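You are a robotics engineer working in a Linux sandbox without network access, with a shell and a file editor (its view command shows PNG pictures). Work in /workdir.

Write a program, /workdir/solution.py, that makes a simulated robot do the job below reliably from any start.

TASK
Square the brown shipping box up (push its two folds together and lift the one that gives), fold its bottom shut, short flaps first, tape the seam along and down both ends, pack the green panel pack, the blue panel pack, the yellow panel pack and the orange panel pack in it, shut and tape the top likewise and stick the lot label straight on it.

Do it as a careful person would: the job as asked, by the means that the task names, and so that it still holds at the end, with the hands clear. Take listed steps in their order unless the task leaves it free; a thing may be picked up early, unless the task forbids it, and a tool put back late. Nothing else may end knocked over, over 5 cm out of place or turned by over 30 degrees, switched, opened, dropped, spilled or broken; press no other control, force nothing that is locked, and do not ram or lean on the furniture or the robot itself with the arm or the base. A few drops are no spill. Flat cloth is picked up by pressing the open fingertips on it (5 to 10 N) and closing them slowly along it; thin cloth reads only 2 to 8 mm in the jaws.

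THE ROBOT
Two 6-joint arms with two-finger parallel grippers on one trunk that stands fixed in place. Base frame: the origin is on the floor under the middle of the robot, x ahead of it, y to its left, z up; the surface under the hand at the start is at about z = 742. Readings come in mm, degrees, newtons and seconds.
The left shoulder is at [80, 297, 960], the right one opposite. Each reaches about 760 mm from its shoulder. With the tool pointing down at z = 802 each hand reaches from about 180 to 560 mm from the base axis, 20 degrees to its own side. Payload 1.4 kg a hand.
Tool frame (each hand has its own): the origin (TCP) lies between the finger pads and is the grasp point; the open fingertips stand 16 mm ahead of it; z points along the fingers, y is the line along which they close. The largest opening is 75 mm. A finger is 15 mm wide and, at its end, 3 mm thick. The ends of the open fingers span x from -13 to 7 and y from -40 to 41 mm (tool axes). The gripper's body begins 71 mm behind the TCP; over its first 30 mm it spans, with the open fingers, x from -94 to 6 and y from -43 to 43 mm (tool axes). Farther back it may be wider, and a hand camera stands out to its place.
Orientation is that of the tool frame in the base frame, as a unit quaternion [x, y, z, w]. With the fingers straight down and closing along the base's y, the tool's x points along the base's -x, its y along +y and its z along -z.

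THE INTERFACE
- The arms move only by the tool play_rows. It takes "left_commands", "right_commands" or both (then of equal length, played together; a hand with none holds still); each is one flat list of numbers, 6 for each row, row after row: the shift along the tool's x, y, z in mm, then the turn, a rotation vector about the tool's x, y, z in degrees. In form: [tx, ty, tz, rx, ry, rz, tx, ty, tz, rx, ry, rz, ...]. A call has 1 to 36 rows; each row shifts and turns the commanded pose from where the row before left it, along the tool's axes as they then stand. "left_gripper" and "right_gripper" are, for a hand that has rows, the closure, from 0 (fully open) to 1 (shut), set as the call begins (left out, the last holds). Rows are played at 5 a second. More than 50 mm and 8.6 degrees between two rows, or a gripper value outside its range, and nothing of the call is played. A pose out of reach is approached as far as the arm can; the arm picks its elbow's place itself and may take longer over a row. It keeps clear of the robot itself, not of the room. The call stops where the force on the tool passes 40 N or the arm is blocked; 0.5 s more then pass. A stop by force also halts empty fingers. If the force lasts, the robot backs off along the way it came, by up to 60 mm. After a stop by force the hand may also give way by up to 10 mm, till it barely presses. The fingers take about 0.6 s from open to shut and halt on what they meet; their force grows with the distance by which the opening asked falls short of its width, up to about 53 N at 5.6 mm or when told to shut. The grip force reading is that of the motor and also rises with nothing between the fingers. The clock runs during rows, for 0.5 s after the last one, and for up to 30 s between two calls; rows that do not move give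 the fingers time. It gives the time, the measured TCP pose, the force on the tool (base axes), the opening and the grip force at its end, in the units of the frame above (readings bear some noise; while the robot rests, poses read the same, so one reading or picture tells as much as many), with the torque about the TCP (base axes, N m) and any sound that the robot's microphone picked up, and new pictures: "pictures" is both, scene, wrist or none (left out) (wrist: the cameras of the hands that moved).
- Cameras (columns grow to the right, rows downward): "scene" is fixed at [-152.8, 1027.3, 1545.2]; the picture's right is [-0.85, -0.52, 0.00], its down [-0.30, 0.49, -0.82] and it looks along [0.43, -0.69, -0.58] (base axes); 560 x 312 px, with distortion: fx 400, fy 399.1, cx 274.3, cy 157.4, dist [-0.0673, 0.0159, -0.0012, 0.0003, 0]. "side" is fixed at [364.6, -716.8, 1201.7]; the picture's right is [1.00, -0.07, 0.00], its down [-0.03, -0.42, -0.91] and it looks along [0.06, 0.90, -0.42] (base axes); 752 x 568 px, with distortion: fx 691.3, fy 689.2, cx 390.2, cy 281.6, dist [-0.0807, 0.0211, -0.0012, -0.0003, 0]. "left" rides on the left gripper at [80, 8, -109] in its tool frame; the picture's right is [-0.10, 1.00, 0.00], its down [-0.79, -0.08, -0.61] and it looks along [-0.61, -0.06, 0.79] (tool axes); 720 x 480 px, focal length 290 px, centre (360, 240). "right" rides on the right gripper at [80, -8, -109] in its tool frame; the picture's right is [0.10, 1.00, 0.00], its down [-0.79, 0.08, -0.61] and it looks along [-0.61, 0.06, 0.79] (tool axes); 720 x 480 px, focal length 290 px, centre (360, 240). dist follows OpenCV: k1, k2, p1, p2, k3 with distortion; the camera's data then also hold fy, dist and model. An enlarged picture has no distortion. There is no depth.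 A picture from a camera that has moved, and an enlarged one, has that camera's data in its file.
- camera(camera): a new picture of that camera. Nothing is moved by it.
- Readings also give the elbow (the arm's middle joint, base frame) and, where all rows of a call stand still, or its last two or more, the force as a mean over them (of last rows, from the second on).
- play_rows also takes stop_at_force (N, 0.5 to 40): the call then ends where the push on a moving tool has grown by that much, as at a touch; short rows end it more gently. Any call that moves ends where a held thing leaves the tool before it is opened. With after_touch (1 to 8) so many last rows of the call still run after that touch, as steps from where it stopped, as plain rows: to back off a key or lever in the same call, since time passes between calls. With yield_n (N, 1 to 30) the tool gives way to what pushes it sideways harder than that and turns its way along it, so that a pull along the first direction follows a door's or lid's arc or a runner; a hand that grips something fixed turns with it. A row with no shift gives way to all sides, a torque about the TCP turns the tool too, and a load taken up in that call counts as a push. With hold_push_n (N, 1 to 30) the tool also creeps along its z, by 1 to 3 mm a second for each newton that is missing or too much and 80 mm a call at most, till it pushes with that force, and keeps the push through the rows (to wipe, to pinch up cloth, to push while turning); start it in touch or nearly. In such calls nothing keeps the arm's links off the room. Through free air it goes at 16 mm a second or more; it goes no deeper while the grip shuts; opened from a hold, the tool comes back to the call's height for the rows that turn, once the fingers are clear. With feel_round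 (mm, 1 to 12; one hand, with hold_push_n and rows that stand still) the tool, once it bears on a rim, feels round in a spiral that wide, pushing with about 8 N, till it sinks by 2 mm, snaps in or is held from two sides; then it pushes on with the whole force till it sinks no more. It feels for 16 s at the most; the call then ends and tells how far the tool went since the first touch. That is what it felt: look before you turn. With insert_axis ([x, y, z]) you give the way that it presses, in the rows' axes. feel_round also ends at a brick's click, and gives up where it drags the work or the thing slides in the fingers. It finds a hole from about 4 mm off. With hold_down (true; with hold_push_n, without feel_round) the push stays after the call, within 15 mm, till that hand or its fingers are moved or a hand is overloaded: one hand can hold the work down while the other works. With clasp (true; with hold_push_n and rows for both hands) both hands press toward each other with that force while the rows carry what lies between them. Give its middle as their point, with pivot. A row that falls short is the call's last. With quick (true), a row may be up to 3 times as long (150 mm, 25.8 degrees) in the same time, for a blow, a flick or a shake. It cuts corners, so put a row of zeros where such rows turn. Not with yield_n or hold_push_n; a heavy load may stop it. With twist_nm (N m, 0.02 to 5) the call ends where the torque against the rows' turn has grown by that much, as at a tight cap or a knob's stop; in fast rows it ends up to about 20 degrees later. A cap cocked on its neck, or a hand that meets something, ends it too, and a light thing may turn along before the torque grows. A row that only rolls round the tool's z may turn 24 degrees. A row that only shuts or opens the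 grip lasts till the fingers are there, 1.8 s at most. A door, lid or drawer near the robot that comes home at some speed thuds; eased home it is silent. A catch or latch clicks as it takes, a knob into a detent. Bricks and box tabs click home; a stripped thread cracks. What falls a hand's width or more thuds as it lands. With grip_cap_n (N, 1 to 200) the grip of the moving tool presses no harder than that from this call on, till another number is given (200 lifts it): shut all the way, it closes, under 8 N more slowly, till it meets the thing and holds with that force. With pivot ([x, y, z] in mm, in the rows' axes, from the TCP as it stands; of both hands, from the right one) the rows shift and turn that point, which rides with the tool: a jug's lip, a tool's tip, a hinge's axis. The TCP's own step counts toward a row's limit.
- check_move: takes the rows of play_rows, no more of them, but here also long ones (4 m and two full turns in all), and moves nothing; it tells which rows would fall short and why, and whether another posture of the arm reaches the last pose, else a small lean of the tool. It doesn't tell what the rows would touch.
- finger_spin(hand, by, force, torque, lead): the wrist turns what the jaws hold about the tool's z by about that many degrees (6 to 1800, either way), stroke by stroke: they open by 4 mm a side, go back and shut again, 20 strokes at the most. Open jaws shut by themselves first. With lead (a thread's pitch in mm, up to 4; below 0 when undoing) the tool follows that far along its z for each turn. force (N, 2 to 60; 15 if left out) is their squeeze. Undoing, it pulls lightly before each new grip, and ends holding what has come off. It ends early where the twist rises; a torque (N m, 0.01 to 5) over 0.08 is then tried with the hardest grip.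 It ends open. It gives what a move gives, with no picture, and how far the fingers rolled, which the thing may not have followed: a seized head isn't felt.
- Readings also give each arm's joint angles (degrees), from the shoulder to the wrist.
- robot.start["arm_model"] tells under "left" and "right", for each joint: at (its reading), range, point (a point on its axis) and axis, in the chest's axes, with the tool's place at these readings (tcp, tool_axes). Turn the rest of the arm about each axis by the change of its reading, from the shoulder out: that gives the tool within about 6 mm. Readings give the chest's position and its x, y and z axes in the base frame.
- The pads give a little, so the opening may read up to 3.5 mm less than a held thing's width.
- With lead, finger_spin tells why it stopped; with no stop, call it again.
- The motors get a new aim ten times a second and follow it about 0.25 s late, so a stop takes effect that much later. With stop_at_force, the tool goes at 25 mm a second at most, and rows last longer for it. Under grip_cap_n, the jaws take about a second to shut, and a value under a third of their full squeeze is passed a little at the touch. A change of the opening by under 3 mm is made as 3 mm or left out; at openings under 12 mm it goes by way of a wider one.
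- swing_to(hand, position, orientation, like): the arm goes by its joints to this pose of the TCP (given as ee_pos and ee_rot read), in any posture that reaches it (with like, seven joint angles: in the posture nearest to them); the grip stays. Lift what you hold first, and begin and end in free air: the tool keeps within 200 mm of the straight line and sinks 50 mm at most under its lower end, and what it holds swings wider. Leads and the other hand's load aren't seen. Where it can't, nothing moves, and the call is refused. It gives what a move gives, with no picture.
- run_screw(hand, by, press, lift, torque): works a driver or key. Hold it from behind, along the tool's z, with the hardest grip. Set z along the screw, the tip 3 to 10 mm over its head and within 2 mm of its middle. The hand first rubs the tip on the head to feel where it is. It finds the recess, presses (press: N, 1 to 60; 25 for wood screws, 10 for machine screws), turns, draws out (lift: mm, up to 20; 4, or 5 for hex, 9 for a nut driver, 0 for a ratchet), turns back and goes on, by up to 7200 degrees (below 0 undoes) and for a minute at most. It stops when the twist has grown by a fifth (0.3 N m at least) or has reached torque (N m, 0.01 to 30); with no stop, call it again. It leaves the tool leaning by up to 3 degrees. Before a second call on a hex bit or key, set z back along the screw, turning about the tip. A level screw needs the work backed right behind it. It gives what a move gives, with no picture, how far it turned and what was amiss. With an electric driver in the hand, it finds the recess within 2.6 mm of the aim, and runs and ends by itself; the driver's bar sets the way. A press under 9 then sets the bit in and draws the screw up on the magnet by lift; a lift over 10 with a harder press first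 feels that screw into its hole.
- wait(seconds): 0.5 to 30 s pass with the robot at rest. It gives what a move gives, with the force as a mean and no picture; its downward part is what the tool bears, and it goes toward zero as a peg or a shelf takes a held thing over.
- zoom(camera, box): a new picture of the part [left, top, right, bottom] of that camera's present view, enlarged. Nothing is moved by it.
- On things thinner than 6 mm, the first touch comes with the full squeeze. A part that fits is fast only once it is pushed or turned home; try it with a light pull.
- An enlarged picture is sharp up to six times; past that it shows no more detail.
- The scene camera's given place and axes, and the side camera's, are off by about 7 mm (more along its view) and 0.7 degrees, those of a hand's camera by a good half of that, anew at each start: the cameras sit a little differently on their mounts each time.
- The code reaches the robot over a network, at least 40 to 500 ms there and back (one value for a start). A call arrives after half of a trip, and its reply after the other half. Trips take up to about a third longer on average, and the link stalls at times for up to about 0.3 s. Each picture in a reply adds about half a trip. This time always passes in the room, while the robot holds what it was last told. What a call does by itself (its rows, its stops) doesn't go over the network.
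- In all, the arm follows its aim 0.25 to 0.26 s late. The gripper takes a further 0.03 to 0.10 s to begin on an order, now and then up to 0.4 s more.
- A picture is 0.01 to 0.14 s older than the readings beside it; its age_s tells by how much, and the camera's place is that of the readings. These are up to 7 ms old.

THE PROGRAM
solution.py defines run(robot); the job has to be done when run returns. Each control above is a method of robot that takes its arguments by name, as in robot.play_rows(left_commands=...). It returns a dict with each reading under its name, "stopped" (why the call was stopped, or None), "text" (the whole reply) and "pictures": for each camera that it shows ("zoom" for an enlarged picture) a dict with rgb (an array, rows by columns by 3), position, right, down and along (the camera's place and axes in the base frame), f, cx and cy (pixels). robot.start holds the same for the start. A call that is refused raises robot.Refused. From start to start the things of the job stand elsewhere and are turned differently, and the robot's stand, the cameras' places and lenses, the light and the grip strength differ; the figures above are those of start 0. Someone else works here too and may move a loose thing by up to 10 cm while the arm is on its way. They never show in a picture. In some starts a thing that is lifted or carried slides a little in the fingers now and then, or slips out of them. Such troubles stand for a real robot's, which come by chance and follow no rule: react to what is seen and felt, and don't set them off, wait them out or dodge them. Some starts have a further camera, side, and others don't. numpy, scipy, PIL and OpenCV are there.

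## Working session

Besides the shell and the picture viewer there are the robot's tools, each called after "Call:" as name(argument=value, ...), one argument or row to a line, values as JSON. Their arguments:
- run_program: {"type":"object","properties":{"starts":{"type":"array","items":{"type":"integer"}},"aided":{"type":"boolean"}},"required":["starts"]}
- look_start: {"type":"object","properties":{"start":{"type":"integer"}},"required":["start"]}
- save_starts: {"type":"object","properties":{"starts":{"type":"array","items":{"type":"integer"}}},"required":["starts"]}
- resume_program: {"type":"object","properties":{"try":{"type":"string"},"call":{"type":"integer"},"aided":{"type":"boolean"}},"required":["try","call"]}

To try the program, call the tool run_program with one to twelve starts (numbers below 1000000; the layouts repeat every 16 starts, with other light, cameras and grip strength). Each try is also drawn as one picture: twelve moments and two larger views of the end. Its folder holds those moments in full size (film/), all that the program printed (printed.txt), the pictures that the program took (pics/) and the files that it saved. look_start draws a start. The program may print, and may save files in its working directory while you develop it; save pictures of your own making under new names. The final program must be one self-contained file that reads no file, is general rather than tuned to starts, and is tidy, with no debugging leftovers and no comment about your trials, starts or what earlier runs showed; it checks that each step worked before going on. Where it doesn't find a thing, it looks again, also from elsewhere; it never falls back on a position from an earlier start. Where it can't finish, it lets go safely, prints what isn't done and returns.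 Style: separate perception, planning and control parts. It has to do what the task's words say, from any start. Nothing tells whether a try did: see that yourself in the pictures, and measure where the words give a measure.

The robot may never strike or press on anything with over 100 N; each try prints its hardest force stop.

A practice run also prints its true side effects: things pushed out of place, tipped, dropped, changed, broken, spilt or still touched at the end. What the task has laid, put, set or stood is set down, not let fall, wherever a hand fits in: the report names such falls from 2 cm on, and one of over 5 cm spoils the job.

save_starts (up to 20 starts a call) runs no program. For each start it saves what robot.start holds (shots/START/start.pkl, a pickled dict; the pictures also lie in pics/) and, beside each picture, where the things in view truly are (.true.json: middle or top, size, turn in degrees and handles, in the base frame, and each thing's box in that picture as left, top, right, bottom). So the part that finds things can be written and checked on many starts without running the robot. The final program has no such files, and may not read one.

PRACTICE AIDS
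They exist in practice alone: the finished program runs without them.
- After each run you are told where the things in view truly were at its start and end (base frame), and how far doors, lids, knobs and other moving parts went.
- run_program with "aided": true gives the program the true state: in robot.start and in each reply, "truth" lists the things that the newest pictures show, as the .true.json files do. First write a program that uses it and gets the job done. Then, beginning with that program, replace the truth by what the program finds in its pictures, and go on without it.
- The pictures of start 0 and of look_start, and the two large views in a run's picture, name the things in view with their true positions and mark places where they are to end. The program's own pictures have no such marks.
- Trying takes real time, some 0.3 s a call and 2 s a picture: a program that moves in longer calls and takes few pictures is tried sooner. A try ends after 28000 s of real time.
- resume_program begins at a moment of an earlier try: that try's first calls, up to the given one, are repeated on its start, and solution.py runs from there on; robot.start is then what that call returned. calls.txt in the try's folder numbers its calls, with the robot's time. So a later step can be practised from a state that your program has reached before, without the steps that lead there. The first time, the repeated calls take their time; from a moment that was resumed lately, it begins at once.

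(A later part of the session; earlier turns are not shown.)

```bash
cd /workdir && cat src/10_geometry.py src/20_arm.py src/25_things.py src/30_view.py
```

```text
import itertools
import re
from functools import cached_property, lru_cache, partial

import cv2
import numpy as np
from scipy.ndimage import map_coordinates
from scipy.spatial.distance import cdist
from scipy.spatial.transform import Rotation

# ======================================================================================
# Geometry (mm and degrees, base frame)
# ======================================================================================

EX, EY, EZ = np.eye(3)
HANDS = ('left', 'right')
SIDE = {'left': 1, 'right': -1}
OTHER = {'left': 'right', 'right': 'left'}
TABLE_Z = 740.0
MAT_Z = 742.0


class Failure(Exception):
    """A step cannot be completed."""


class Setback(Failure):
    """A step went wrong in a way that another attempt may mend."""


def vec(*values):
    return np.array(values, float)


def unit(v):
    v = np.asarray(v, float)
    return v / np.linalg.norm(v)


def cosd(a):
    return np.cos(np.radians(a))


def sind(a):
    return np.sin(np.radians(a))


def wrap(angle, period=360.0):
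    return (angle + period / 2) % period - period / 2


def heading(v):
    return float(np.degrees(np.arctan2(v[1], v[0])))


def level(angle):
    """Horizontal unit vector with this heading."""
    return vec(cosd(angle), sind(angle), 0)


def skew(v):
    """Cross-product matrix of one vector or of many."""
    v = np.asarray(v, float)
    m = np.zeros(v.shape + (3,))
    m[..., 0, 1], m[..., 0, 2], m[..., 1, 2] = -v[..., 2], v[..., 1], -v[..., 0]
    return m - np.swapaxes(m, -1, -2)


def from_rotvec(v):
    return cv2.Rodrigues(np.radians(np.asarray(v, float)))[0]


def to_rotvec(R):
    return np.degrees(cv2.Rodrigues(np.ascontiguousarray(R))[0].ravel())


def turn(axis, angle):
    return from_rotvec(unit(axis) * angle)


def axes(z, x):
    """Rotation with this z axis and an x axis as near to x as can be."""
    z = unit(z)
    x = unit(np.asarray(x, float) - z * (z @ x))
    return np.column_stack([x, np.cross(z, x), z])


DOWN = axes(-EZ, -EX)


class Pose:
    """A rigid frame; `a @ b` composes frames or maps points."""

    def __init__(self, p=(0, 0, 0), R=np.eye(3)):
        self.p, self.R = np.array(p, float), np.array(R, float)

    def __matmul__(self, other):
        if isinstance(other, Pose):
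            return Pose(self.p + self.R @ other.p, self.R @ other.R)
        return np.asarray(other, float) @ self.R.T + self.p

    @property
    def yaw(self):
        return heading(self.R[:, 0])

    def inv(self):
        return Pose(-self.R.T @ self.p, self.R.T)

    def moved(self, shift):
        return Pose(self.p + shift, self.R)

    def turned(self, axis, angle, about):
        R = turn(axis, angle)
        return Pose(about + R @ (self.p - about), R @ self.R)

    def blend(self, other, part):
        return Pose(self.p + (other.p - self.p) * part, self.R @ from_rotvec(to_rotvec(self.R.T @ other.R) * part))

    def gap(self, other):
        """Distance and angle to another frame."""
        return np.linalg.norm(other.p - self.p), np.linalg.norm(to_rotvec(self.R.T @ other.R))


def flat_pose(centre, yaw):
    return Pose(centre, turn(EZ, yaw))


def at_height(pose, z):
    return Pose((pose.p[0], pose.p[1], z), pose.R)


# ======================================================================================
# Arm kinematics
# ======================================================================================

JOINT_RANGE = np.array([[-148, 173], [-88, 118], [2, 166], [-88, 88], [2, 178], [-118, 118]], float)
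JOINT_FLEX = vec(0, .05, .03, .4, .6, .2)       # degrees per N m
JOINT_GIVE = vec(.716, .716, .716, 5.73, 5.73, 5.73)       # degrees per N m by which a motor trails its command
JOINT_PLAY = vec(0, 0, 0, .1, .1, .06)          # degrees, taken up by gravity
UPPER_ARM, FOREARM, WRIST_LINK, HAND_LENGTH, HAND_OFFSET = 264.0, np.hypot(60, 245), 74.1, 166.25, 44.0
WIDEST = 75.0
CAMERA_MOUNT = {
    'left': Pose((81.2, 9.15, -110.05), axes((-.6092, -.059, .7908), (-.0967, .9953, 0))),
    'right': Pose((80.1, -7.85, -109.2), axes((-.6091, .0602, .7908), (.098, .9952, 0)))}


def outward(hand, point):
    """The level direction from a hand's shoulder to a point."""
    return unit((point - vec(60, 300 * SIDE[hand], 0)) * (1, 1, 0))


class Arm:
    """One arm: its nominal kinematics, and how far the real one departs from its readings."""

    def __init__(self, hand):
        self.hand, s = hand, SIDE[hand]
        self.side = s
        self.points = np.array([[60, 300 * s, 919.1], [80, 300 * s, 960], [80, 300 * s, 1224], [20, 300 * s, 1469],
                                [-19.5, 300 * s, 1543.1], [20, 264.8 * s, 1543.1]])
        self.axes = np.array([[0, 0, -s], [0, 1, 0], [0, 1, 0], [0, 1, 0], [-s, 0, 0], [0, 1, 0]], float)
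        self.zero_tool = Pose((64, 133.8 * s, 1543.1), axes((0, -s, 0), EX))
        self.errors = np.zeros(15)      # joint offsets (6), base shift (3), camera shift (3), camera turn (3)
        self.grey = vec(55, 55, 55)     # how its camera shows its own grey gripper

    def chain(self, q):
        """Nominal tool pose, and a point on and the direction of each joint's axis."""
        R, t, points, directions = np.eye(3), np.zeros(3), [], []
        for point, axis, angle in zip(self.points, self.axes, q):
            points.append(R @ point + t)
            directions.append(R @ axis)
            R = R @ from_rotvec(axis * angle)
            t = points[-1] - R @ point
        return Pose(t, R) @ self.zero_tool, np.array(points), np.array(directions)

    def forward(self, q):
        return self.chain(q)[0]

    def inverse(self, pose):
        """Nominal joint angles (elbow up) and the arm's spare length; below 0 is out of reach."""
        s = self.side
        wrist = pose.p - HAND_OFFSET * pose.R[:, 0] - HAND_LENGTH * pose.R[:, 2] - vec(60, 300 * s, 960)
        azimuth = heading(wrist)
        x, _, z = (turn(EZ, -azimuth) @ pose.R).T
        pitch = np.degrees(np.arctan2(z[0], z[2]))
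        pitch += 360 * (pitch < -70)
        out = np.hypot(wrist[0], wrist[1]) - 20 - WRIST_LINK * sind(pitch)
        up = wrist[2] - WRIST_LINK * cosd(pitch)
        span = np.hypot(out, up)
        bend = np.arccos(np.clip((span ** 2 - UPPER_ARM ** 2 - FOREARM ** 2) / (2 * UPPER_ARM * FOREARM), -1, 1))
        shoulder = np.degrees(np.arctan2(out, up) - np.arctan2(FOREARM * np.sin(bend), UPPER_ARM + FOREARM * np.cos(bend)))
        elbow = np.degrees(bend + np.arctan2(60, 245))
        x0 = vec(cosd(pitch), 0, -sind(pitch))
        q = vec(-s * azimuth, shoulder, elbow, pitch - shoulder - elbow, np.degrees(np.arccos(np.clip(-s * z[1], -1, 1))),
                -s * np.degrees(np.arctan2(np.cross(x0, x) @ z, x0 @ x)))
        return q, UPPER_ARM + FOREARM - span

    def bend(self, q):
        """True minus read joint angles: offsets, and flex and play under the arm's own weight."""
        tool, points, directions = self.chain(q)
        wrist = tool @ (-HAND_OFFSET, 0, -HAND_LENGTH)
        centres = np.array([points[0], (points[1] + points[2]) / 2, (points[2] + points[3]) / 2, (points[3] + wrist) / 2,
                            wrist, tool @ (-36, 0, -91)])
        weights = vec(0, 12.2, 8.3, 4.5, 3.4, 4.9)
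        lever = np.cumsum((weights[:, None] * centres)[::-1], 0)[::-1] - np.cumsum(weights[::-1])[::-1, None] * points
        torque = (lever[:, 0] * directions[:, 1] - lever[:, 1] * directions[:, 0]) / 1000
        return self.errors[:6] + JOINT_FLEX * torque + JOINT_PLAY * np.tanh(torque / .03)

    def torques(self, q, forces):
        """Joint torques from outside forces, each given as (point in the tool frame, force)."""
        tool, points, directions = self.chain(q)
        return sum(((np.cross(tool @ at - points, force) * directions).sum(1) / 1000 for at, force in forces), np.zeros(6))

    def correction(self, q, torques=0):
        """The motion that takes anything read on the hand at these angles to its true place."""
        return self.forward(q + self.bend(q) + JOINT_FLEX * torques).moved(self.errors[6:9]) @ self.forward(q).inv()

    def mount(self):
        nominal = CAMERA_MOUNT[self.hand]
        return Pose(nominal.p + self.errors[9:12], from_rotvec(self.errors[12:15]) @ nominal.R)

    def angles_for(self, pose, forces=()):
        """The angles to ask for so that the tool truly has this pose under these forces, and their margin to the limits."""
        true, spare = self.inverse(pose.moved(-self.errors[6:9]))
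        q = true - self.bend(true)
        if forces:
            q = q - (JOINT_FLEX + JOINT_GIVE) * self.torques(true, forces)
        return q, min((q - JOINT_RANGE[:, 0]).min(), (JOINT_RANGE[:, 1] - q).min(), spare / 2)

    def pose_at(self, q, forces=()):
        """Where the tool truly comes to rest when these angles are asked for."""
        true = q
        for _ in range(3):
            true = q + self.bend(true) + (JOINT_FLEX + JOINT_GIVE) * self.torques(true, forces)
        return self.forward(true).moved(self.errors[6:9])


# ======================================================================================
# The things of the job
# ======================================================================================

# The flat or lying box has its frame on the mat under the middle of the lower long wall, the standing box in the
# middle of its upper rim; x runs along the long walls to the robot's right.
HALF_LENGTH, HALF_WIDTH, WALL, FLAP, BOARD = 113.0, 78.0, 101.0, 76.0, 3.5
LONG_WALL, SHORT_WALL, HALF_SLEEVE = 220.0, 150.0, WALL / 2 + FLAP
SHORT_HINGE, LONG_HINGE = 111.5, 76.5
UPRIGHT_RIM, UPTURNED_RIM = MAT_Z + WALL + 1, MAT_Z + WALL + FLAP
PACK_COLOURS = ('green', 'blue', 'yellow', 'orange')
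PACK_SIZES = ((82, 46, 40), (82, 40, 46), (46, 40, 82))      # as it lies, fallen on its side, standing on end
LABEL_SIZE, LABEL_Z = (60, 90, 0), 815.0      # the label's y runs from its free end into the feeder
GUN_Z = 769.0       # the gun's frame lies in the middle of its handle, with x toward its nose
GUN_HUB, GUN_ROLLER = vec(130, 27, 0), vec(231, -32, 0)
CARD_LEAN, CARD_WIDTH, CARD_HEIGHT = 31.0, 440.0, 330.0


def cuboid(size, centre=(0, 0, 0)):
    return np.array(list(itertools.product((-.5, .5), repeat=3))) * size + centre


def disc(radius, centre):
    return np.array([radius * level(a) for a in range(0, 360, 20)]) + centre


class Block:
    """A box-shaped obstacle."""

    def __init__(self, pose, size, centre=(0, 0, 0)):
        self.pose, self.half = pose @ Pose(centre), np.asarray(size, float) / 2

    def corners(self):
        return self.pose @ cuboid(2 * self.half)


class Shape:
    """How a thing looks: `layers(*joints)` gives its convex parts, as arrays of corners, for each colour."""

    def __init__(self, layers, joints=(), spreads=()):
        self.layers = layers if callable(layers) else lambda: layers
        self.joints, self.spreads = np.array(joints, float), np.array(spreads, float)


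def sleeve_layers(angle):
    wall = cuboid((LONG_WALL + BOARD * sind(angle), 2 * HALF_SLEEVE, BOARD), (0, 0, BOARD / 2))
    return {'card': [np.vstack([wall, wall + SHORT_WALL * vec(cosd(angle), 0, sind(angle)) + EZ * BOARD])]}


def box_layers(depth, shear, *flaps):
    """The standing box with this shear and these angles of its left, right, near and far flaps."""
    parts = [cuboid((LONG_WALL + BOARD, SHORT_WALL + 2 * BOARD, depth), (0, 0, -depth / 2))]
    for inward, angle in zip((EX, -EX, EY, -EY), flaps):
        width, hinge = (SHORT_WALL, -inward * LONG_WALL / 2 - EZ * 4) if inward[0] else (LONG_WALL, -inward * LONG_HINGE)
        frame = Pose(hinge, axes(EZ * cosd(angle) + inward * sind(angle), np.cross(EZ, inward)))
        parts.append(frame @ cuboid((width - 6, BOARD, FLAP), (0, 0, FLAP / 2)))
    return {'card': [part + np.outer(part[:, 1], (sind(shear), cosd(shear) - 1, 0)) for part in parts]}


class Thing:
    """A loose thing: how it looks and lies, its bulk as blocks and as spheres in its own frame, and where it is."""

    def __init__(self, name, shape, z, yaws, bulk, spheres=None, weight=0, centre=(0, 0, 0)):
        self.name, self.shape, self.z, self.yaws, self.bulk = name, shape, z, yaws, bulk
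        self.spheres, self.weight, self.centre = spheres, weight, centre
        self.pose, self.origin, self.joints = None, None, shape.joints

    def blocks(self, pose=None):
        return [Block(pose or self.pose, size, centre) for size, centre in self.bulk]


def placed_spheres(pose, spheres):
    return np.column_stack([pose @ spheres[:, :3], spheres[:, 3]])


def sleeve(angle=2.0, spread=0):
    """The box lying on a long wall, its end walls raised by this angle."""
    lean, height = SHORT_WALL * cosd(angle), SHORT_WALL * sind(angle) + 2 * BOARD
    bulk = [((LONG_WALL + abs(lean) + 2 * BOARD, 2 * HALF_SLEEVE, height), (lean / 2, 0, height / 2))]
    return Thing('box', Shape(sleeve_layers, [angle], [spread]), MAT_Z, range(-135, -44, 5), bulk)


def standing_box(rim, short=0, long=0, spread=25):
    """The box standing with its upper rim at this height and its upper flaps folded in by these angles."""
    depth, above = rim - MAT_Z, FLAP * cosd(min(short, long)) + 1
    shape = Shape(partial(box_layers, depth), [0, short, short, long, long], [3] + [spread] * 4)
    bulk = [((2 * HALF_LENGTH, 2 * HALF_WIDTH, depth + above), (0, 0, (above - depth) / 2))]
    return Thing('box', shape, rim, range(-160, 20, 6), bulk)


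def pack(colour, size=PACK_SIZES[0]):
    """A pack about the middle of its top; the green one stands out from the table by that face alone."""
    length, width, height = size
    layers = {colour: [cuboid((length, width, 0)) if colour == 'green' else cuboid(size, (0, 0, -height / 2))]}
    if size == PACK_SIZES[0]:
        layers['white'] = [cuboid((73, 19, 0))]
    centres = np.vstack([cuboid(vec(*size) - 22), cuboid((0, width - 22, height - 22))[:4]]) - EZ * height / 2
    return Thing(colour, Shape(layers), TABLE_Z + height, range(0, 180, 10), [(size, (0, 0, -height / 2))],
                 np.column_stack([centres, [14] * 12]), .8, (0, 0, -height / 2))


def tape_gun():
    handle = np.vstack([cuboid((126, 21, 22)), cuboid((119, 14, 30))]) + EX * 5.5
    bulk = [((130, 24, 44), (5, 0, -7)), ((40, 56, 30), (55, 4, -14)), ((108, 108, 58), GUN_HUB), ((62, 70, 56), (214, -10, -1))]
    spheres = ([(x, 0, 0, 18) for x in (-45, -20, 5, 30, 55)] + [(x, y, z, 16) for x, y in ((200, -10), (232, -28)) for z in (-16, 0, 16)]
               + [(*(GUN_HUB + 30 * level(a) + EZ * z), 24) for a in range(0, 360, 60) for z in (-8, 8)])
    return Thing('tape gun', Shape({'red': [handle, disc(36, GUN_HUB + EZ * 24)]}), GUN_Z, range(0, 360, 6), bulk,
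                 np.array(spheres, float), 4.4, (102, 15, -2))


def lot_label():
    """The label, with the feeder that it lies on as part of its bulk."""
    return Thing('lot label', Shape({'white': [cuboid(LABEL_SIZE)]}), LABEL_Z, range(-180, 0, 10),
                 [((122, 120, 75), (0, 38, -38)), ((60, 90, 2), (0, 0, 0))],
                 np.array([(x, y, -4, 17) for x in (-15, 15) for y in (-28, 0, 28)], float))


# ======================================================================================
# Perception: pictures
# ======================================================================================


class View:
    """A hand camera's picture, placed where that camera truly was; `screens` are spheres that may hide the scene."""

    def __init__(self, picture, arm, q, opening, torques=0, screens=()):
        self.rgb, self.arm, self.q, self.opening, self.torques = picture['rgb'], arm, q, opening, torques
        self.f, self.centre = picture['f'], vec(picture['cx'], picture['cy']) - .5
        self.read = Pose(picture['position'], axes(picture['along'], picture['right']))
        self.screens, self.outlines = screens, {}
        self.place()

    def place(self):
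        """Applies the arm's present calibration."""
        self.tool = self.arm.correction(self.q, self.torques) @ self.read @ CAMERA_MOUNT[self.arm.hand].inv()
        self.pose = self.tool @ self.arm.mount()

    def project(self, points):
        """Pixels and depths of points."""
        d = (np.asarray(points, float) - self.pose.p) @ self.pose.R
        return self.centre + self.f * d[..., :2] / np.maximum(d[..., 2:], 1), d[..., 2]

    def rays(self, pixels):
        xy = (np.asarray(pixels, float) - self.centre) / self.f
        d = np.concatenate([xy, np.ones_like(xy[..., :1])], -1) @ self.pose.R.T
        return d / np.linalg.norm(d, axis=-1, keepdims=True)

    def sample(self, image, points):
        """An image's values at the places where these points show; 0 outside the picture."""
        pixels, depths = self.project(points)
        return map_coordinates(image, np.moveaxis(pixels, -1, 0)[::-1], np.float32, order=1) * (depths > 20)

    @cached_property
    def clear(self):
        """Mask of the pixels that the robot itself does not cover."""
        mask = np.ones(self.rgb.shape[:2], np.uint8)
        finger = np.array([(11, -2, 19), (11, 7, 19), (-14, -2, 19), (-14, 7, 19),
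                           (-94, -2, -66), (9, -2, -66), (9, 26, -66), (-94, 26, -66)]) + EY * self.opening / 2
        for part in (finger, finger * (1, -1, 1), cuboid((106, 104, 65), (-43, 0, -92.5))):
            pixels = self.project(self.tool @ part)[0]
            cv2.fillConvexPoly(mask, cv2.convexHull(np.clip(pixels, -9000, 9000).astype(np.int32)), 0)
        for *centre, radius in self.screens:
            pixel, depth = self.project(centre)
            if depth > radius:
                size = self.f * (radius + 6) * np.linalg.norm(centre - self.pose.p) / depth ** 2
                cv2.circle(mask, (int(pixel[0]), int(pixel[1])), int(size), 0, -1)
        return mask

    @cached_property
    def tints(self):
        """Logarithms of red over green, of green over blue, and of green over the gripper's grey."""
        light = np.log(cv2.GaussianBlur(self.rgb, (3, 3), .6) / self.arm.grey + .07).astype(np.float32)
        return light[..., 0] - light[..., 1], light[..., 1] - light[..., 2], light[..., 1]

    @cached_property
    def masks(self):
        """The pixels of each colour."""
        a, b, light = self.tints
        table = (a < -.22) & (b > -.02) & (b < .4)
        neutral = (np.abs(a) < .14) & (np.abs(b) < .15)
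        masks = {'table': table, 'grey': neutral & (light < 1.05), 'white': neutral & (light >= 1.05),
                 'green': table & (light > np.median(light[table]) + .17) if table.any() else table,
                 'card': (a > .07) & (a < .34) & (b > .17) & (b < .56), 'red': (a > .55) & (b < .4),
                 'orange': (a > .28) & (a < .85) & (b >= .5), 'yellow': (a > -.2) & (a <= .28) & (b >= .56),
                 'blue': (a < -.3) & (b < -.17), 'dark': (light < -.9) | neutral & (light < 0)}
        masks = {name: mask.astype(np.uint8) for name, mask in masks.items()}
        masks['card'] = cv2.morphologyEx(masks['card'], cv2.MORPH_CLOSE, np.ones((3, 3)))
        labels = cv2.morphologyEx(masks['white'], cv2.MORPH_CLOSE, np.ones((3, 3)))
        cv2.drawContours(masks['white'], cv2.findContours(labels, cv2.RETR_EXTERNAL, cv2.CHAIN_APPROX_NONE)[0], -1, 1, -1)
        return {name: cv2.medianBlur(mask, 3) for name, mask in masks.items()}

    def known(self, colour):
        """Mask of the pixels that tell whether a thing of this colour is there, and not behind another."""
        hiding = ('red', 'orange', 'yellow', 'blue') if colour == 'card' else ('card',) if colour in PACK_COLOURS else ()
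        hidden = sum((self.masks[name] for name in hiding), np.zeros_like(self.clear))
        return self.clear * (cv2.dilate(cv2.erode(hidden, np.ones((3, 3))), np.ones((7, 7))) == 0)

    def outline(self, colour):
        """Each pixel's distance outside this colour's outline, and the mask of the pixels that count."""
        if colour not in self.outlines:
            mask, known = self.masks[colour], self.known(colour)
            outside, inside = (np.minimum(cv2.distanceTransform(1 - side * known, cv2.DIST_L2, 5), 500) for side in (mask, 1 - mask))
            distance = cv2.GaussianBlur(outside - inside + mask - np.float32(.5), (3, 3), .8)
            self.outlines[colour] = distance, cv2.erode(known, np.ones((7, 7)), borderValue=0)
        return self.outlines[colour]
```

```bash
cd /workdir && cat src/40_calibration.py src/45_fitting.py src/47_scene.py
```

```text
# ======================================================================================
# Perception: calibrating the arms from their own pictures
# ======================================================================================

CALIBRATION_POSTURES = [[-24, 32, 86, 80, 64, 7], [18, 1, 120, 24, 81, -17], [-8, 27, 93, 83, 33, -80],
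                        [-1, 23, 91, 74, 48, -100], [33, 2, 81, 84, 105, -105], [20, 4, 149, -50, 70, -72],
                        [48, -8, 136, 19, 137, 35], [-8, 4, 146, -31, 32, 90], [16, -2, 77, 51, 75, 94],
                        [-13, 28, 103, 62, 34, 67]]
ERROR_SPREAD = np.r_[[.5] * 3, [3] * 3, 15, 8, 6, [2.5] * 3, [.3] * 3]
VIEW_SLACK = np.r_[[.6] * 3, [.1] * 3]
FINGERTIP_MARKS = np.array([[6.2, -39.2, 15.5], [6.2, 39.2, 15.5]])
TIP_SPREAD = .8


def find_features(view):
    grey = cv2.cvtColor(view.rgb, cv2.COLOR_RGB2GRAY)
    keys, codes = cv2.SIFT_create(1500, contrastThreshold=.015).detectAndCompute(grey, view.clear * 255)
    if codes is None:
        return np.zeros((0, 2)), np.zeros((0, 128), np.float32)
    return np.array([k.pt for k in keys]) - .25, np.sqrt(codes / codes.sum(1, keepdims=True))


def match_features(a, b, found_a, found_b, gate, ratio):
    """Index pairs of features that look alike and lie within `gate` radians of their epipolar planes."""
    normals = np.cross(b.pose.p - a.pose.p, a.rays(found_a[0]))
    normals /= np.linalg.norm(normals, axis=1, keepdims=True)
    likeness = found_a[1] @ found_b[1].T
    likeness[np.abs(normals @ b.rays(found_b[0]).T) > gate] = 0
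    best = likeness.argmax(1)
    two = np.sqrt(np.maximum(2 - 2 * np.partition(likeness, -2, axis=1)[:, -2:], 0))
    first = np.nonzero((two[:, 1] < np.minimum(ratio * two[:, 0], .55)) & (likeness.argmax(0)[best] == np.arange(len(best))))[0]
    second = best[first]
    if len(first) < 12:
        return []
    kept = cv2.findEssentialMat((found_a[0][first] - a.centre) / a.f, (found_b[0][second] - b.centre) / b.f,
                                np.eye(3), cv2.RANSAC, .999, 1.2 / a.f)[1]
    if kept is None or kept.sum() < 12:
        return []
    return list(zip(first[kept[:, 0] > 0], second[kept[:, 0] > 0]))


def build_tracks(views, found, gate, ratio):
    """Scene points, and their sightings as (view index, point index, pixel) arrays."""
    parent = {}

    def root(node):
        while parent.setdefault(node, node) != node:
            node = parent[node]
        return node

    for i, j in itertools.combinations(range(len(views)), 2):
        if min(len(found[i][0]), len(found[j][0])) > 12:
            for m, n in match_features(views[i], views[j], found[i], found[j], gate, ratio):
                parent[root((i, m))] = root((j, n))
    groups = {}
    for node in list(parent):
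        groups.setdefault(root(node), []).append(node)
    points, sightings = [], []
    for group in groups.values():
        if len(group) < 3 or len({i for i, _ in group}) < .8 * len(group):
            continue
        rays = np.array([views[i].rays(found[i][0][m]) for i, m in group])
        origins = np.array([views[i].pose.p for i, _ in group])
        across = np.eye(3) - rays[:, :, None] * rays[:, None, :]
        if np.linalg.eigvalsh(across.sum(0))[0] < .006 * len(group):
            continue
        point = np.linalg.solve(across.sum(0), np.einsum('nij,nj->i', across, origins))
        if ((point - origins) * rays).sum(1).min() > 80:
            sightings += [(i, len(points), *found[i][0][m]) for i, m in group]
            points.append(point)
    if len(points) < 40:
        raise Failure('the hand cameras see too little to calibrate the arms')
    sightings = np.array(sightings)
    return np.array(points), sightings[:, 0].astype(int), sightings[:, 1].astype(int), sightings[:, 2:]


def find_fingertips(views):
    """Pixels of the two open fingertips: they alone stay dark in all of one camera's views."""
    bright = np.percentile([v.rgb[170:270, 250:470].max(2) for v in views], 85, axis=0).astype(np.float32)
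    bright = cv2.resize(bright, None, fx=4, fy=4)
    dark = bright < (np.percentile(bright, 5) + np.median(bright)) / 2
    labels = cv2.connectedComponents(cv2.morphologyEx(dark.astype(np.uint8), cv2.MORPH_OPEN, np.ones((5, 5))))[1]
    tips = []
    for column in (274, 456):
        label = labels[-20, (column - 250) * 4]
        rows, columns = np.nonzero(labels == label)
        top = rows < rows.min() + 12
        if label == 0 or not 8 < top.sum() / 16 < 30:
            return None
        tips.append([250 + (columns[top].mean() + .5) / 4 - .5, 170 + rows.min() / 4 - .5])
    return np.array(tips)


def error_sensitivity(arm, q, camera=True):
    """How the camera (or the tool) shifts and turns with each of the arm's errors."""
    tool, points, directions = arm.chain(q + arm.bend(q))
    at = (tool @ arm.mount()).p if camera else tool.p
    J = np.zeros((6, 15))
    J[:3, :6], J[3:, :6] = np.radians(np.cross(directions, at - points)).T, directions.T
    J[:3, 6:9] = np.eye(3)
    if camera:
        J[:3, 9:12] = J[3:, 12:15] = tool.R
    return J


def arm_evidence(arm, view, tips):
    """Weighted residuals and Jacobian of what is known about one arm's errors apart from the scene."""
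    residuals, rows = [arm.errors / ERROR_SPREAD], [np.diag(1 / ERROR_SPREAD)]
    usual = Pose((380, 150 * arm.side, 800), DOWN)
    q = arm.inverse(usual)[0]
    residuals.append(((arm.correction(q) @ usual).p - usual.p) / 5)
    rows.append(error_sensitivity(arm, q, camera=False)[:3] / 5)
    if tips is not None:
        mount = arm.mount()
        for mark, pixel in zip(FINGERTIP_MARKS, tips):
            x, y, z = mount.inv() @ mark
            slope = view.f / z * np.array([[1, 0, -x / z], [0, 1, -y / z]]) @ mount.R.T
            residuals.append((view.centre + view.f * vec(x, y) / z - pixel) / TIP_SPREAD)
            rows.append(np.hstack([np.zeros((2, 9)), -slope, np.radians(slope @ skew(mark - mount.p))]) / TIP_SPREAD)
    return np.concatenate(residuals), np.vstack(rows)


def adjust_bundle(arms, views, tips, tracks, scales):
    """Fits the arms' errors and the scene points to the sightings; returns the points and pixel errors."""
    points, view_of, point_of, pixels = tracks
    size, slack = 30 + 6 * len(views), np.zeros((len(views), 6))
    for scale in scales:
        link = np.zeros((6 * len(views), size))
        for i, view in enumerate(views):
            view.place()
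            view.pose = Pose(view.pose.p + slack[i, :3], from_rotvec(slack[i, 3:]) @ view.pose.R)
            start = 15 * HANDS.index(view.arm.hand)
            link[6 * i:6 * i + 6, start:start + 15] = error_sensitivity(view.arm, view.q)
        link[:, 30:] = np.eye(6 * len(views))
        R = np.array([v.pose.R for v in views])[view_of]
        d = points[point_of] - np.array([v.pose.p for v in views])[view_of]
        local = np.einsum('nji,nj->ni', R, d)
        depth = np.maximum(local[:, 2:], 20)
        miss = views[0].centre + views[0].f * local[:, :2] / depth - pixels
        error = np.linalg.norm(miss, axis=1)
        weight = 2 / np.sqrt(1 + (error / scale) ** 2)
        by_point = np.concatenate([np.tile(np.eye(2), (len(d), 1, 1)), -(local[:, :2] / depth)[:, :, None]], 2)
        by_point = (views[0].f * weight / depth[:, 0])[:, None, None] * by_point @ R.transpose(0, 2, 1)
        by_view = np.concatenate([-by_point, np.radians(by_point @ skew(d))], 2)
        miss = (miss * weight[:, None])[:, :, None]
        Hp, gp = np.tile(1e-4 * np.eye(3), (len(points), 1, 1)), np.zeros((len(points), 3, 1))
        Hv, gv = np.zeros((len(views), 6, 6)), np.zeros((len(views), 6, 1))
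        mixed = np.zeros((len(points), len(views), 6, 3))
        for total, index, left, right in ((Hp, point_of, by_point, by_point), (gp, point_of, by_point, miss),
                                          (Hv, view_of, by_view, by_view), (gv, view_of, by_view, miss),
                                          (mixed, (point_of, view_of), by_view, by_point)):
            np.add.at(total, index, left.transpose(0, 2, 1) @ right)
        mixed = mixed.reshape(len(points), -1, 3)
        Hp_inverse = np.linalg.inv(Hp)
        reduced = mixed @ Hp_inverse
        H = -np.tensordot(reduced, mixed, ([0, 2], [0, 2]))
        for i in range(len(views)):
            H[6 * i:6 * i + 6, 6 * i:6 * i + 6] += Hv[i]
        H, g = link.T @ H @ link, link.T @ (gv.ravel() - (reduced @ gp).sum(0).ravel())
        firmness = np.tile(VIEW_SLACK ** -2, len(views))
        H[30:, 30:] += np.diag(firmness)
        g[30:] += firmness * slack.ravel()
        for k, hand in enumerate(HANDS):
            residual, J = arm_evidence(arms[hand], views[0], tips[hand])
            H[15 * k:15 * k + 15, 15 * k:15 * k + 15] += J.T @ J
            g[15 * k:15 * k + 15] += J.T @ residual
        step = -np.linalg.solve(H, g)
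        points = points - (Hp_inverse @ (gp + mixed.transpose(0, 2, 1) @ (link @ step)[:, None]))[:, :, 0]
        for k, hand in enumerate(HANDS):
            arms[hand].errors += step[15 * k:15 * k + 15]
        slack += step[30:].reshape(-1, 6)
    return points, error


def calibrate_arms(arms, views):
    """Finds both arms' errors from pictures of the still scene; returns its points and whether the fit is sound."""
    found = [find_features(v) for v in views]
    for arm in arms.values():
        arm.grey = np.mean([v.rgb[400:450, 200:500].mean((0, 1)) for v in views if v.arm is arm], 0)
    tips = {h: find_fingertips([v for v in views if v.arm.hand == h]) for h in HANDS}
    adjust_bundle(arms, views, tips, build_tracks(views, found, .25, .75), (30, 20, 10, 5, 3, 2, 1.5, 1, 1))
    tracks = build_tracks(views, found, .012, .85)
    points, error = adjust_bundle(arms, views, tips, tracks, (3, 2, 1, .7, .5, .5, .5, .5))
    good = error < 1.5
    per_view = np.bincount(tracks[1], good, len(views))
    for view in views:
        view.place()
    sound = all(sum(n > 25 for n, v in zip(per_view, views) if v.arm.hand == h) >= 7 for h in HANDS)
    return points[np.bincount(tracks[2], good) >= 3], sound


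# ======================================================================================
# Perception: fitting shapes to coloured outlines
# ======================================================================================

ON_TABLE = vec(60, 60, 1.5, 0, 0, 30)       # how far a thing may have shifted and turned, in its own axes
IN_FINGERS = vec(12, 1, 6, 1, 8, 1)
OUTLINE_TOLERANCE = 3.0


class Sighting:
    """A fitted pose and joints, the share and length of the outline that agree with them, and their uncertainty."""

    def __init__(self, pose, joints, share, length, doubt):
        self.pose, self.joints, self.share, self.length, self.doubt = pose, joints, share, length, doubt

    def sound(self, share=.6, doubt=3.0):
        return self.share >= share and self.doubt <= doubt


def outline_samples(view, parts, known):
    """Points on the visible outline of a union of convex parts: their weights on the corners, and the mm that each stands for."""
    pixels, depths = view.project(np.vstack(parts))
    starts = np.cumsum([0] + [len(part) for part in parts])
    hulls = [start + cv2.convexHull(pixels[start:end].astype(np.float32), returnPoints=False)[:, 0]
             for start, end in zip(starts, starts[1:]) if depths[start:end].min() > 10]
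    covered = np.zeros_like(known)
    weights, lengths = [np.zeros((0, len(pixels)))], []
    for hull in hulls:
        cv2.fillConvexPoly(covered, np.round(np.clip(pixels[hull], -9000, 9000)).astype(np.int32), 1)
        for i, j in zip(hull, np.roll(hull, 1)):
            length = np.linalg.norm(pixels[i] - pixels[j]) * np.sqrt(depths[i] * depths[j]) / view.f
            count = int(np.clip(length / 7, 1, 16))
            part = (np.arange(count) + .5) / count
            weights.append(np.zeros((count, len(pixels))))
            weights[-1][:, i], weights[-1][:, j] = part, 1 - part
            lengths += [length / count] * count
    weights = np.vstack(weights)
    seen = view.sample(known * (1 - cv2.erode(covered, np.ones((5, 5)))), weights @ np.vstack(parts)) > .9
    return weights[seen], np.array(lengths)[seen]


def fit_shape(shape, views, guess, spread=ON_TABLE, scales=(25, 15, 8, 5, 3, 2, 1.5, 1.5)):
    """Moves a shape from a guessed pose until its outlines lie on those in the views."""
    spreads = np.r_[spread, shape.spreads]
    basis = np.diag(spreads)[spreads > 0]

    def placed(state):
        change = state @ basis
        pose, joints = guess @ Pose(change[:3], from_rotvec(change[3:6])), shape.joints + change[6:]
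        return pose, joints, {colour: [pose @ part for part in parts] for colour, parts in shape.layers(*joints).items()}

    state, probe = np.zeros(len(basis)), np.diag(.4 / spreads[spreads > 0])
    for scale in scales:
        variants = [placed(state + change)[2] for change in np.vstack([0 * state, probe])]
        misses, lengths = [], []
        for colour, parts in variants[0].items():
            corners = np.array([np.vstack(variant[colour]) for variant in variants])
            for view in views:
                distance, known = view.outline(colour)
                weights, length = outline_samples(view, parts, known)
                misses.append(view.sample(distance, weights @ corners) * view.project(weights @ corners[0])[1] / view.f)
                lengths.append(length)
        misses, lengths = np.hstack(misses), np.concatenate(lengths)
        slopes = (misses[1:] - misses[0]) / np.diag(probe)[:, None]
        weighted = slopes * lengths / 30 / (1 + (misses[0] / scale) ** 2) ** 2 / (scale / 1.5) ** 2
        covariance = np.linalg.inv(weighted @ slopes.T + np.eye(len(state)))
        state = state - covariance @ (weighted @ misses[0] + state)
    agreeing = lengths @ (np.abs(misses[0]) < OUTLINE_TOLERANCE)
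    doubt = np.sqrt(np.diag(basis.T @ covariance @ basis)[:6].max())
    return Sighting(*placed(state)[:2], agreeing / max(lengths.sum(), 1), agreeing, doubt)


class Chart:
    """A top view of the table's reachable part, as a grid of cells."""

    CELL, ORIGIN, CELLS = 4.0, vec(80, -900), (200, 450)

    @classmethod
    def points(cls, z):
        cells = np.moveaxis(np.indices(cls.CELLS), 0, -1)
        return np.dstack([cls.ORIGIN + cls.CELL * cells, np.full(cls.CELLS, z)])

    @classmethod
    def votes(cls, views, colour, z):
        """For each cell at this height, from -1 to 1, how far the views agree that it has this colour."""
        points = cls.points(z)
        total, count = 0, .3
        for view in views:
            known = view.known(colour)
            total += view.sample(known * (2 * view.masks[colour].astype(np.float32) - 1), points)
            count += view.sample(known, points)
        return total / count


def likely_poses(shape, views, z, yaws, count=3):
    """The places on the table where a shape's top view matches the colours best."""
    layers = shape.layers(*shape.joints)
    reach = int(max(np.linalg.norm(np.vstack(parts)[:, :2], axis=1).max() for parts in layers.values()) / Chart.CELL) + 5
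    scores = np.zeros((len(yaws),) + Chart.CELLS, np.float32)
    for colour, parts in layers.items():
        votes = Chart.votes(views, colour, z + parts[0][:, 2].max())
        for score, yaw in zip(scores, yaws):
            inside = np.zeros((2 * reach + 1,) * 2, np.float32)
            for part in parts:
                cells = (flat_pose((0, 0, 0), yaw) @ part)[:, 1::-1] / Chart.CELL + reach
                cv2.fillConvexPoly(inside, cv2.convexHull(np.round(cells).astype(np.int32)), 1)
            rim = cv2.dilate(inside, np.ones((7, 7))) - inside
            score += cv2.filter2D(votes, -1, inside / inside.sum() - rim / rim.sum(), borderType=cv2.BORDER_CONSTANT)
    poses = []
    for _ in range(count):
        k, i, j = np.unravel_index(scores.argmax(), scores.shape)
        poses.append(flat_pose((*(Chart.ORIGIN + Chart.CELL * vec(i, j)), z), yaws[k]))
        scores[:, max(i - 6, 0):i + 7, max(j - 6, 0):j + 7] = -9
    return poses


def best_sighting(sightings):
    return max(sightings, key=lambda s: s.share * min(1, 3 / s.doubt) * s.length ** .2)


def search_shape(shape, views, z, yaws):
    """Finds a shape anywhere on the table."""
    return best_sighting([fit_shape(shape, views, pose) for pose in likely_poses(shape, views, z, yaws)])


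# ======================================================================================
# Perception: the table and what lies on it
# ======================================================================================

SURVEY_POSTURES = [[-15, -8, 103, 85, 90, -15], [-15, 10, 87, 70, 88, -10], [35, 16, 80, 82, 90, 22], [40, -6, 103, 84, 90, 40]]
FURNITURE = [Block(Pose((500, 0, TABLE_Z - 100)), (1400, 2400, 200)), Block(Pose((0, 0, 860)), (300, 860, 100))]
NOT_YET_SEEN = [Block(Pose((615, 0, 885), turn(EY, CARD_LEAN)), (12, 1460, 340)), Block(Pose((500, 0, 790)), (700, 1400, 100))]


class Scene(dict):
    """The loose things by name, the table's outline and the fixed obstacles."""

    def __init__(self):
        super().__init__((thing.name, thing) for thing in (sleeve(), tape_gun(), lot_label(), *map(pack, PACK_COLOURS)))
        self.fixed, self.table = FURNITURE + NOT_YET_SEEN, None

    def put(self, thing, pose):
        self[thing.name], thing.pose = thing, pose
        return thing

    def blocks(self, *without):
        return self.fixed + [block for name, thing in self.items() if thing.pose and name not in without for block in thing.blocks()]

    def inset(self, points):
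        """How far the outermost of these points lies inside the table's edge."""
        return min(cv2.pointPolygonTest(self.table, (float(x), float(y)), True) for x, y, *_ in points)


def find_card(points):
    """The leaning instruction card, as the plane that most of the scene points above the table lie on."""
    points = points[(points[:, 2] > TABLE_Z + 20) & (points[:, 2] < TABLE_Z + 300) & (np.abs(points[:, 1]) < 600)]
    most, card = 0, None
    for yaw in range(-35, 36):
        R = turn(EZ, yaw) @ turn(EY, CARD_LEAN)
        depth, across, _ = (points @ R).T
        near = np.abs(depth - np.arange(-100, 500, 3)[:, None]) < 5
        on = near[near.sum(1).argmax()]
        if on.sum() > most:
            middle = R @ vec(depth[on].mean(), np.percentile(across[on], (2, 98)).mean(), 0)
            most, card = on.sum(), Pose(middle + R[:, 2] * (TABLE_Z - middle[2]) / R[2, 2], R)
    if most < 30:
        raise Failure('the instruction card is not found')
    return Block(card, (60, CARD_WIDTH + 30, CARD_HEIGHT), (28, 0, CARD_HEIGHT / 2))


def find_table(views):
    """The outline of the table top, as a convex polygon."""
    green = cv2.morphologyEx((Chart.votes(views, 'table', TABLE_Z) > .2).astype(np.uint8), cv2.MORPH_OPEN, np.ones((3, 3)))
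    count, labels = cv2.connectedComponents(green)
    pieces = [Chart.points(0)[labels == k][:, :2] for k in range(1, count)]
    pieces = [piece for piece in pieces if len(piece) > 100 and np.abs(piece[:, 1]).min() < 500]
    if not pieces:
        raise Failure('the table is not found')
    return cv2.convexHull(np.vstack(pieces).astype(np.float32))[:, 0]


def recognise(thing, views):
    """Looks for a thing where it was, then anywhere, and for a pack also fallen over; gives it and its sighting, or None."""
    if thing.pose:
        sighting = fit_shape(thing.shape, views, at_height(thing.pose, thing.z))
        if sighting.sound(.7):
            return thing, sighting
    found = []
    for form in [pack(thing.name, size) for size in PACK_SIZES] if thing.name in PACK_COLOURS else [thing]:
        found.append((form, search_shape(form.shape, views, form.z, form.yaws)))
        if found[-1][1].sound(.8):
            break
    return max((item for item in found if item[1].sound()), key=lambda item: item[1].share, default=None)


def height_error(scene, views):
    """By how much the calibrated arms see the things on the table too high."""
    free = ON_TABLE + (0, 0, 5, 0, 0, 0)
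    return float(np.median([fit_shape(thing.shape, views, thing.pose, free).pose.p[2] - thing.z for thing in scene.values()]))
```

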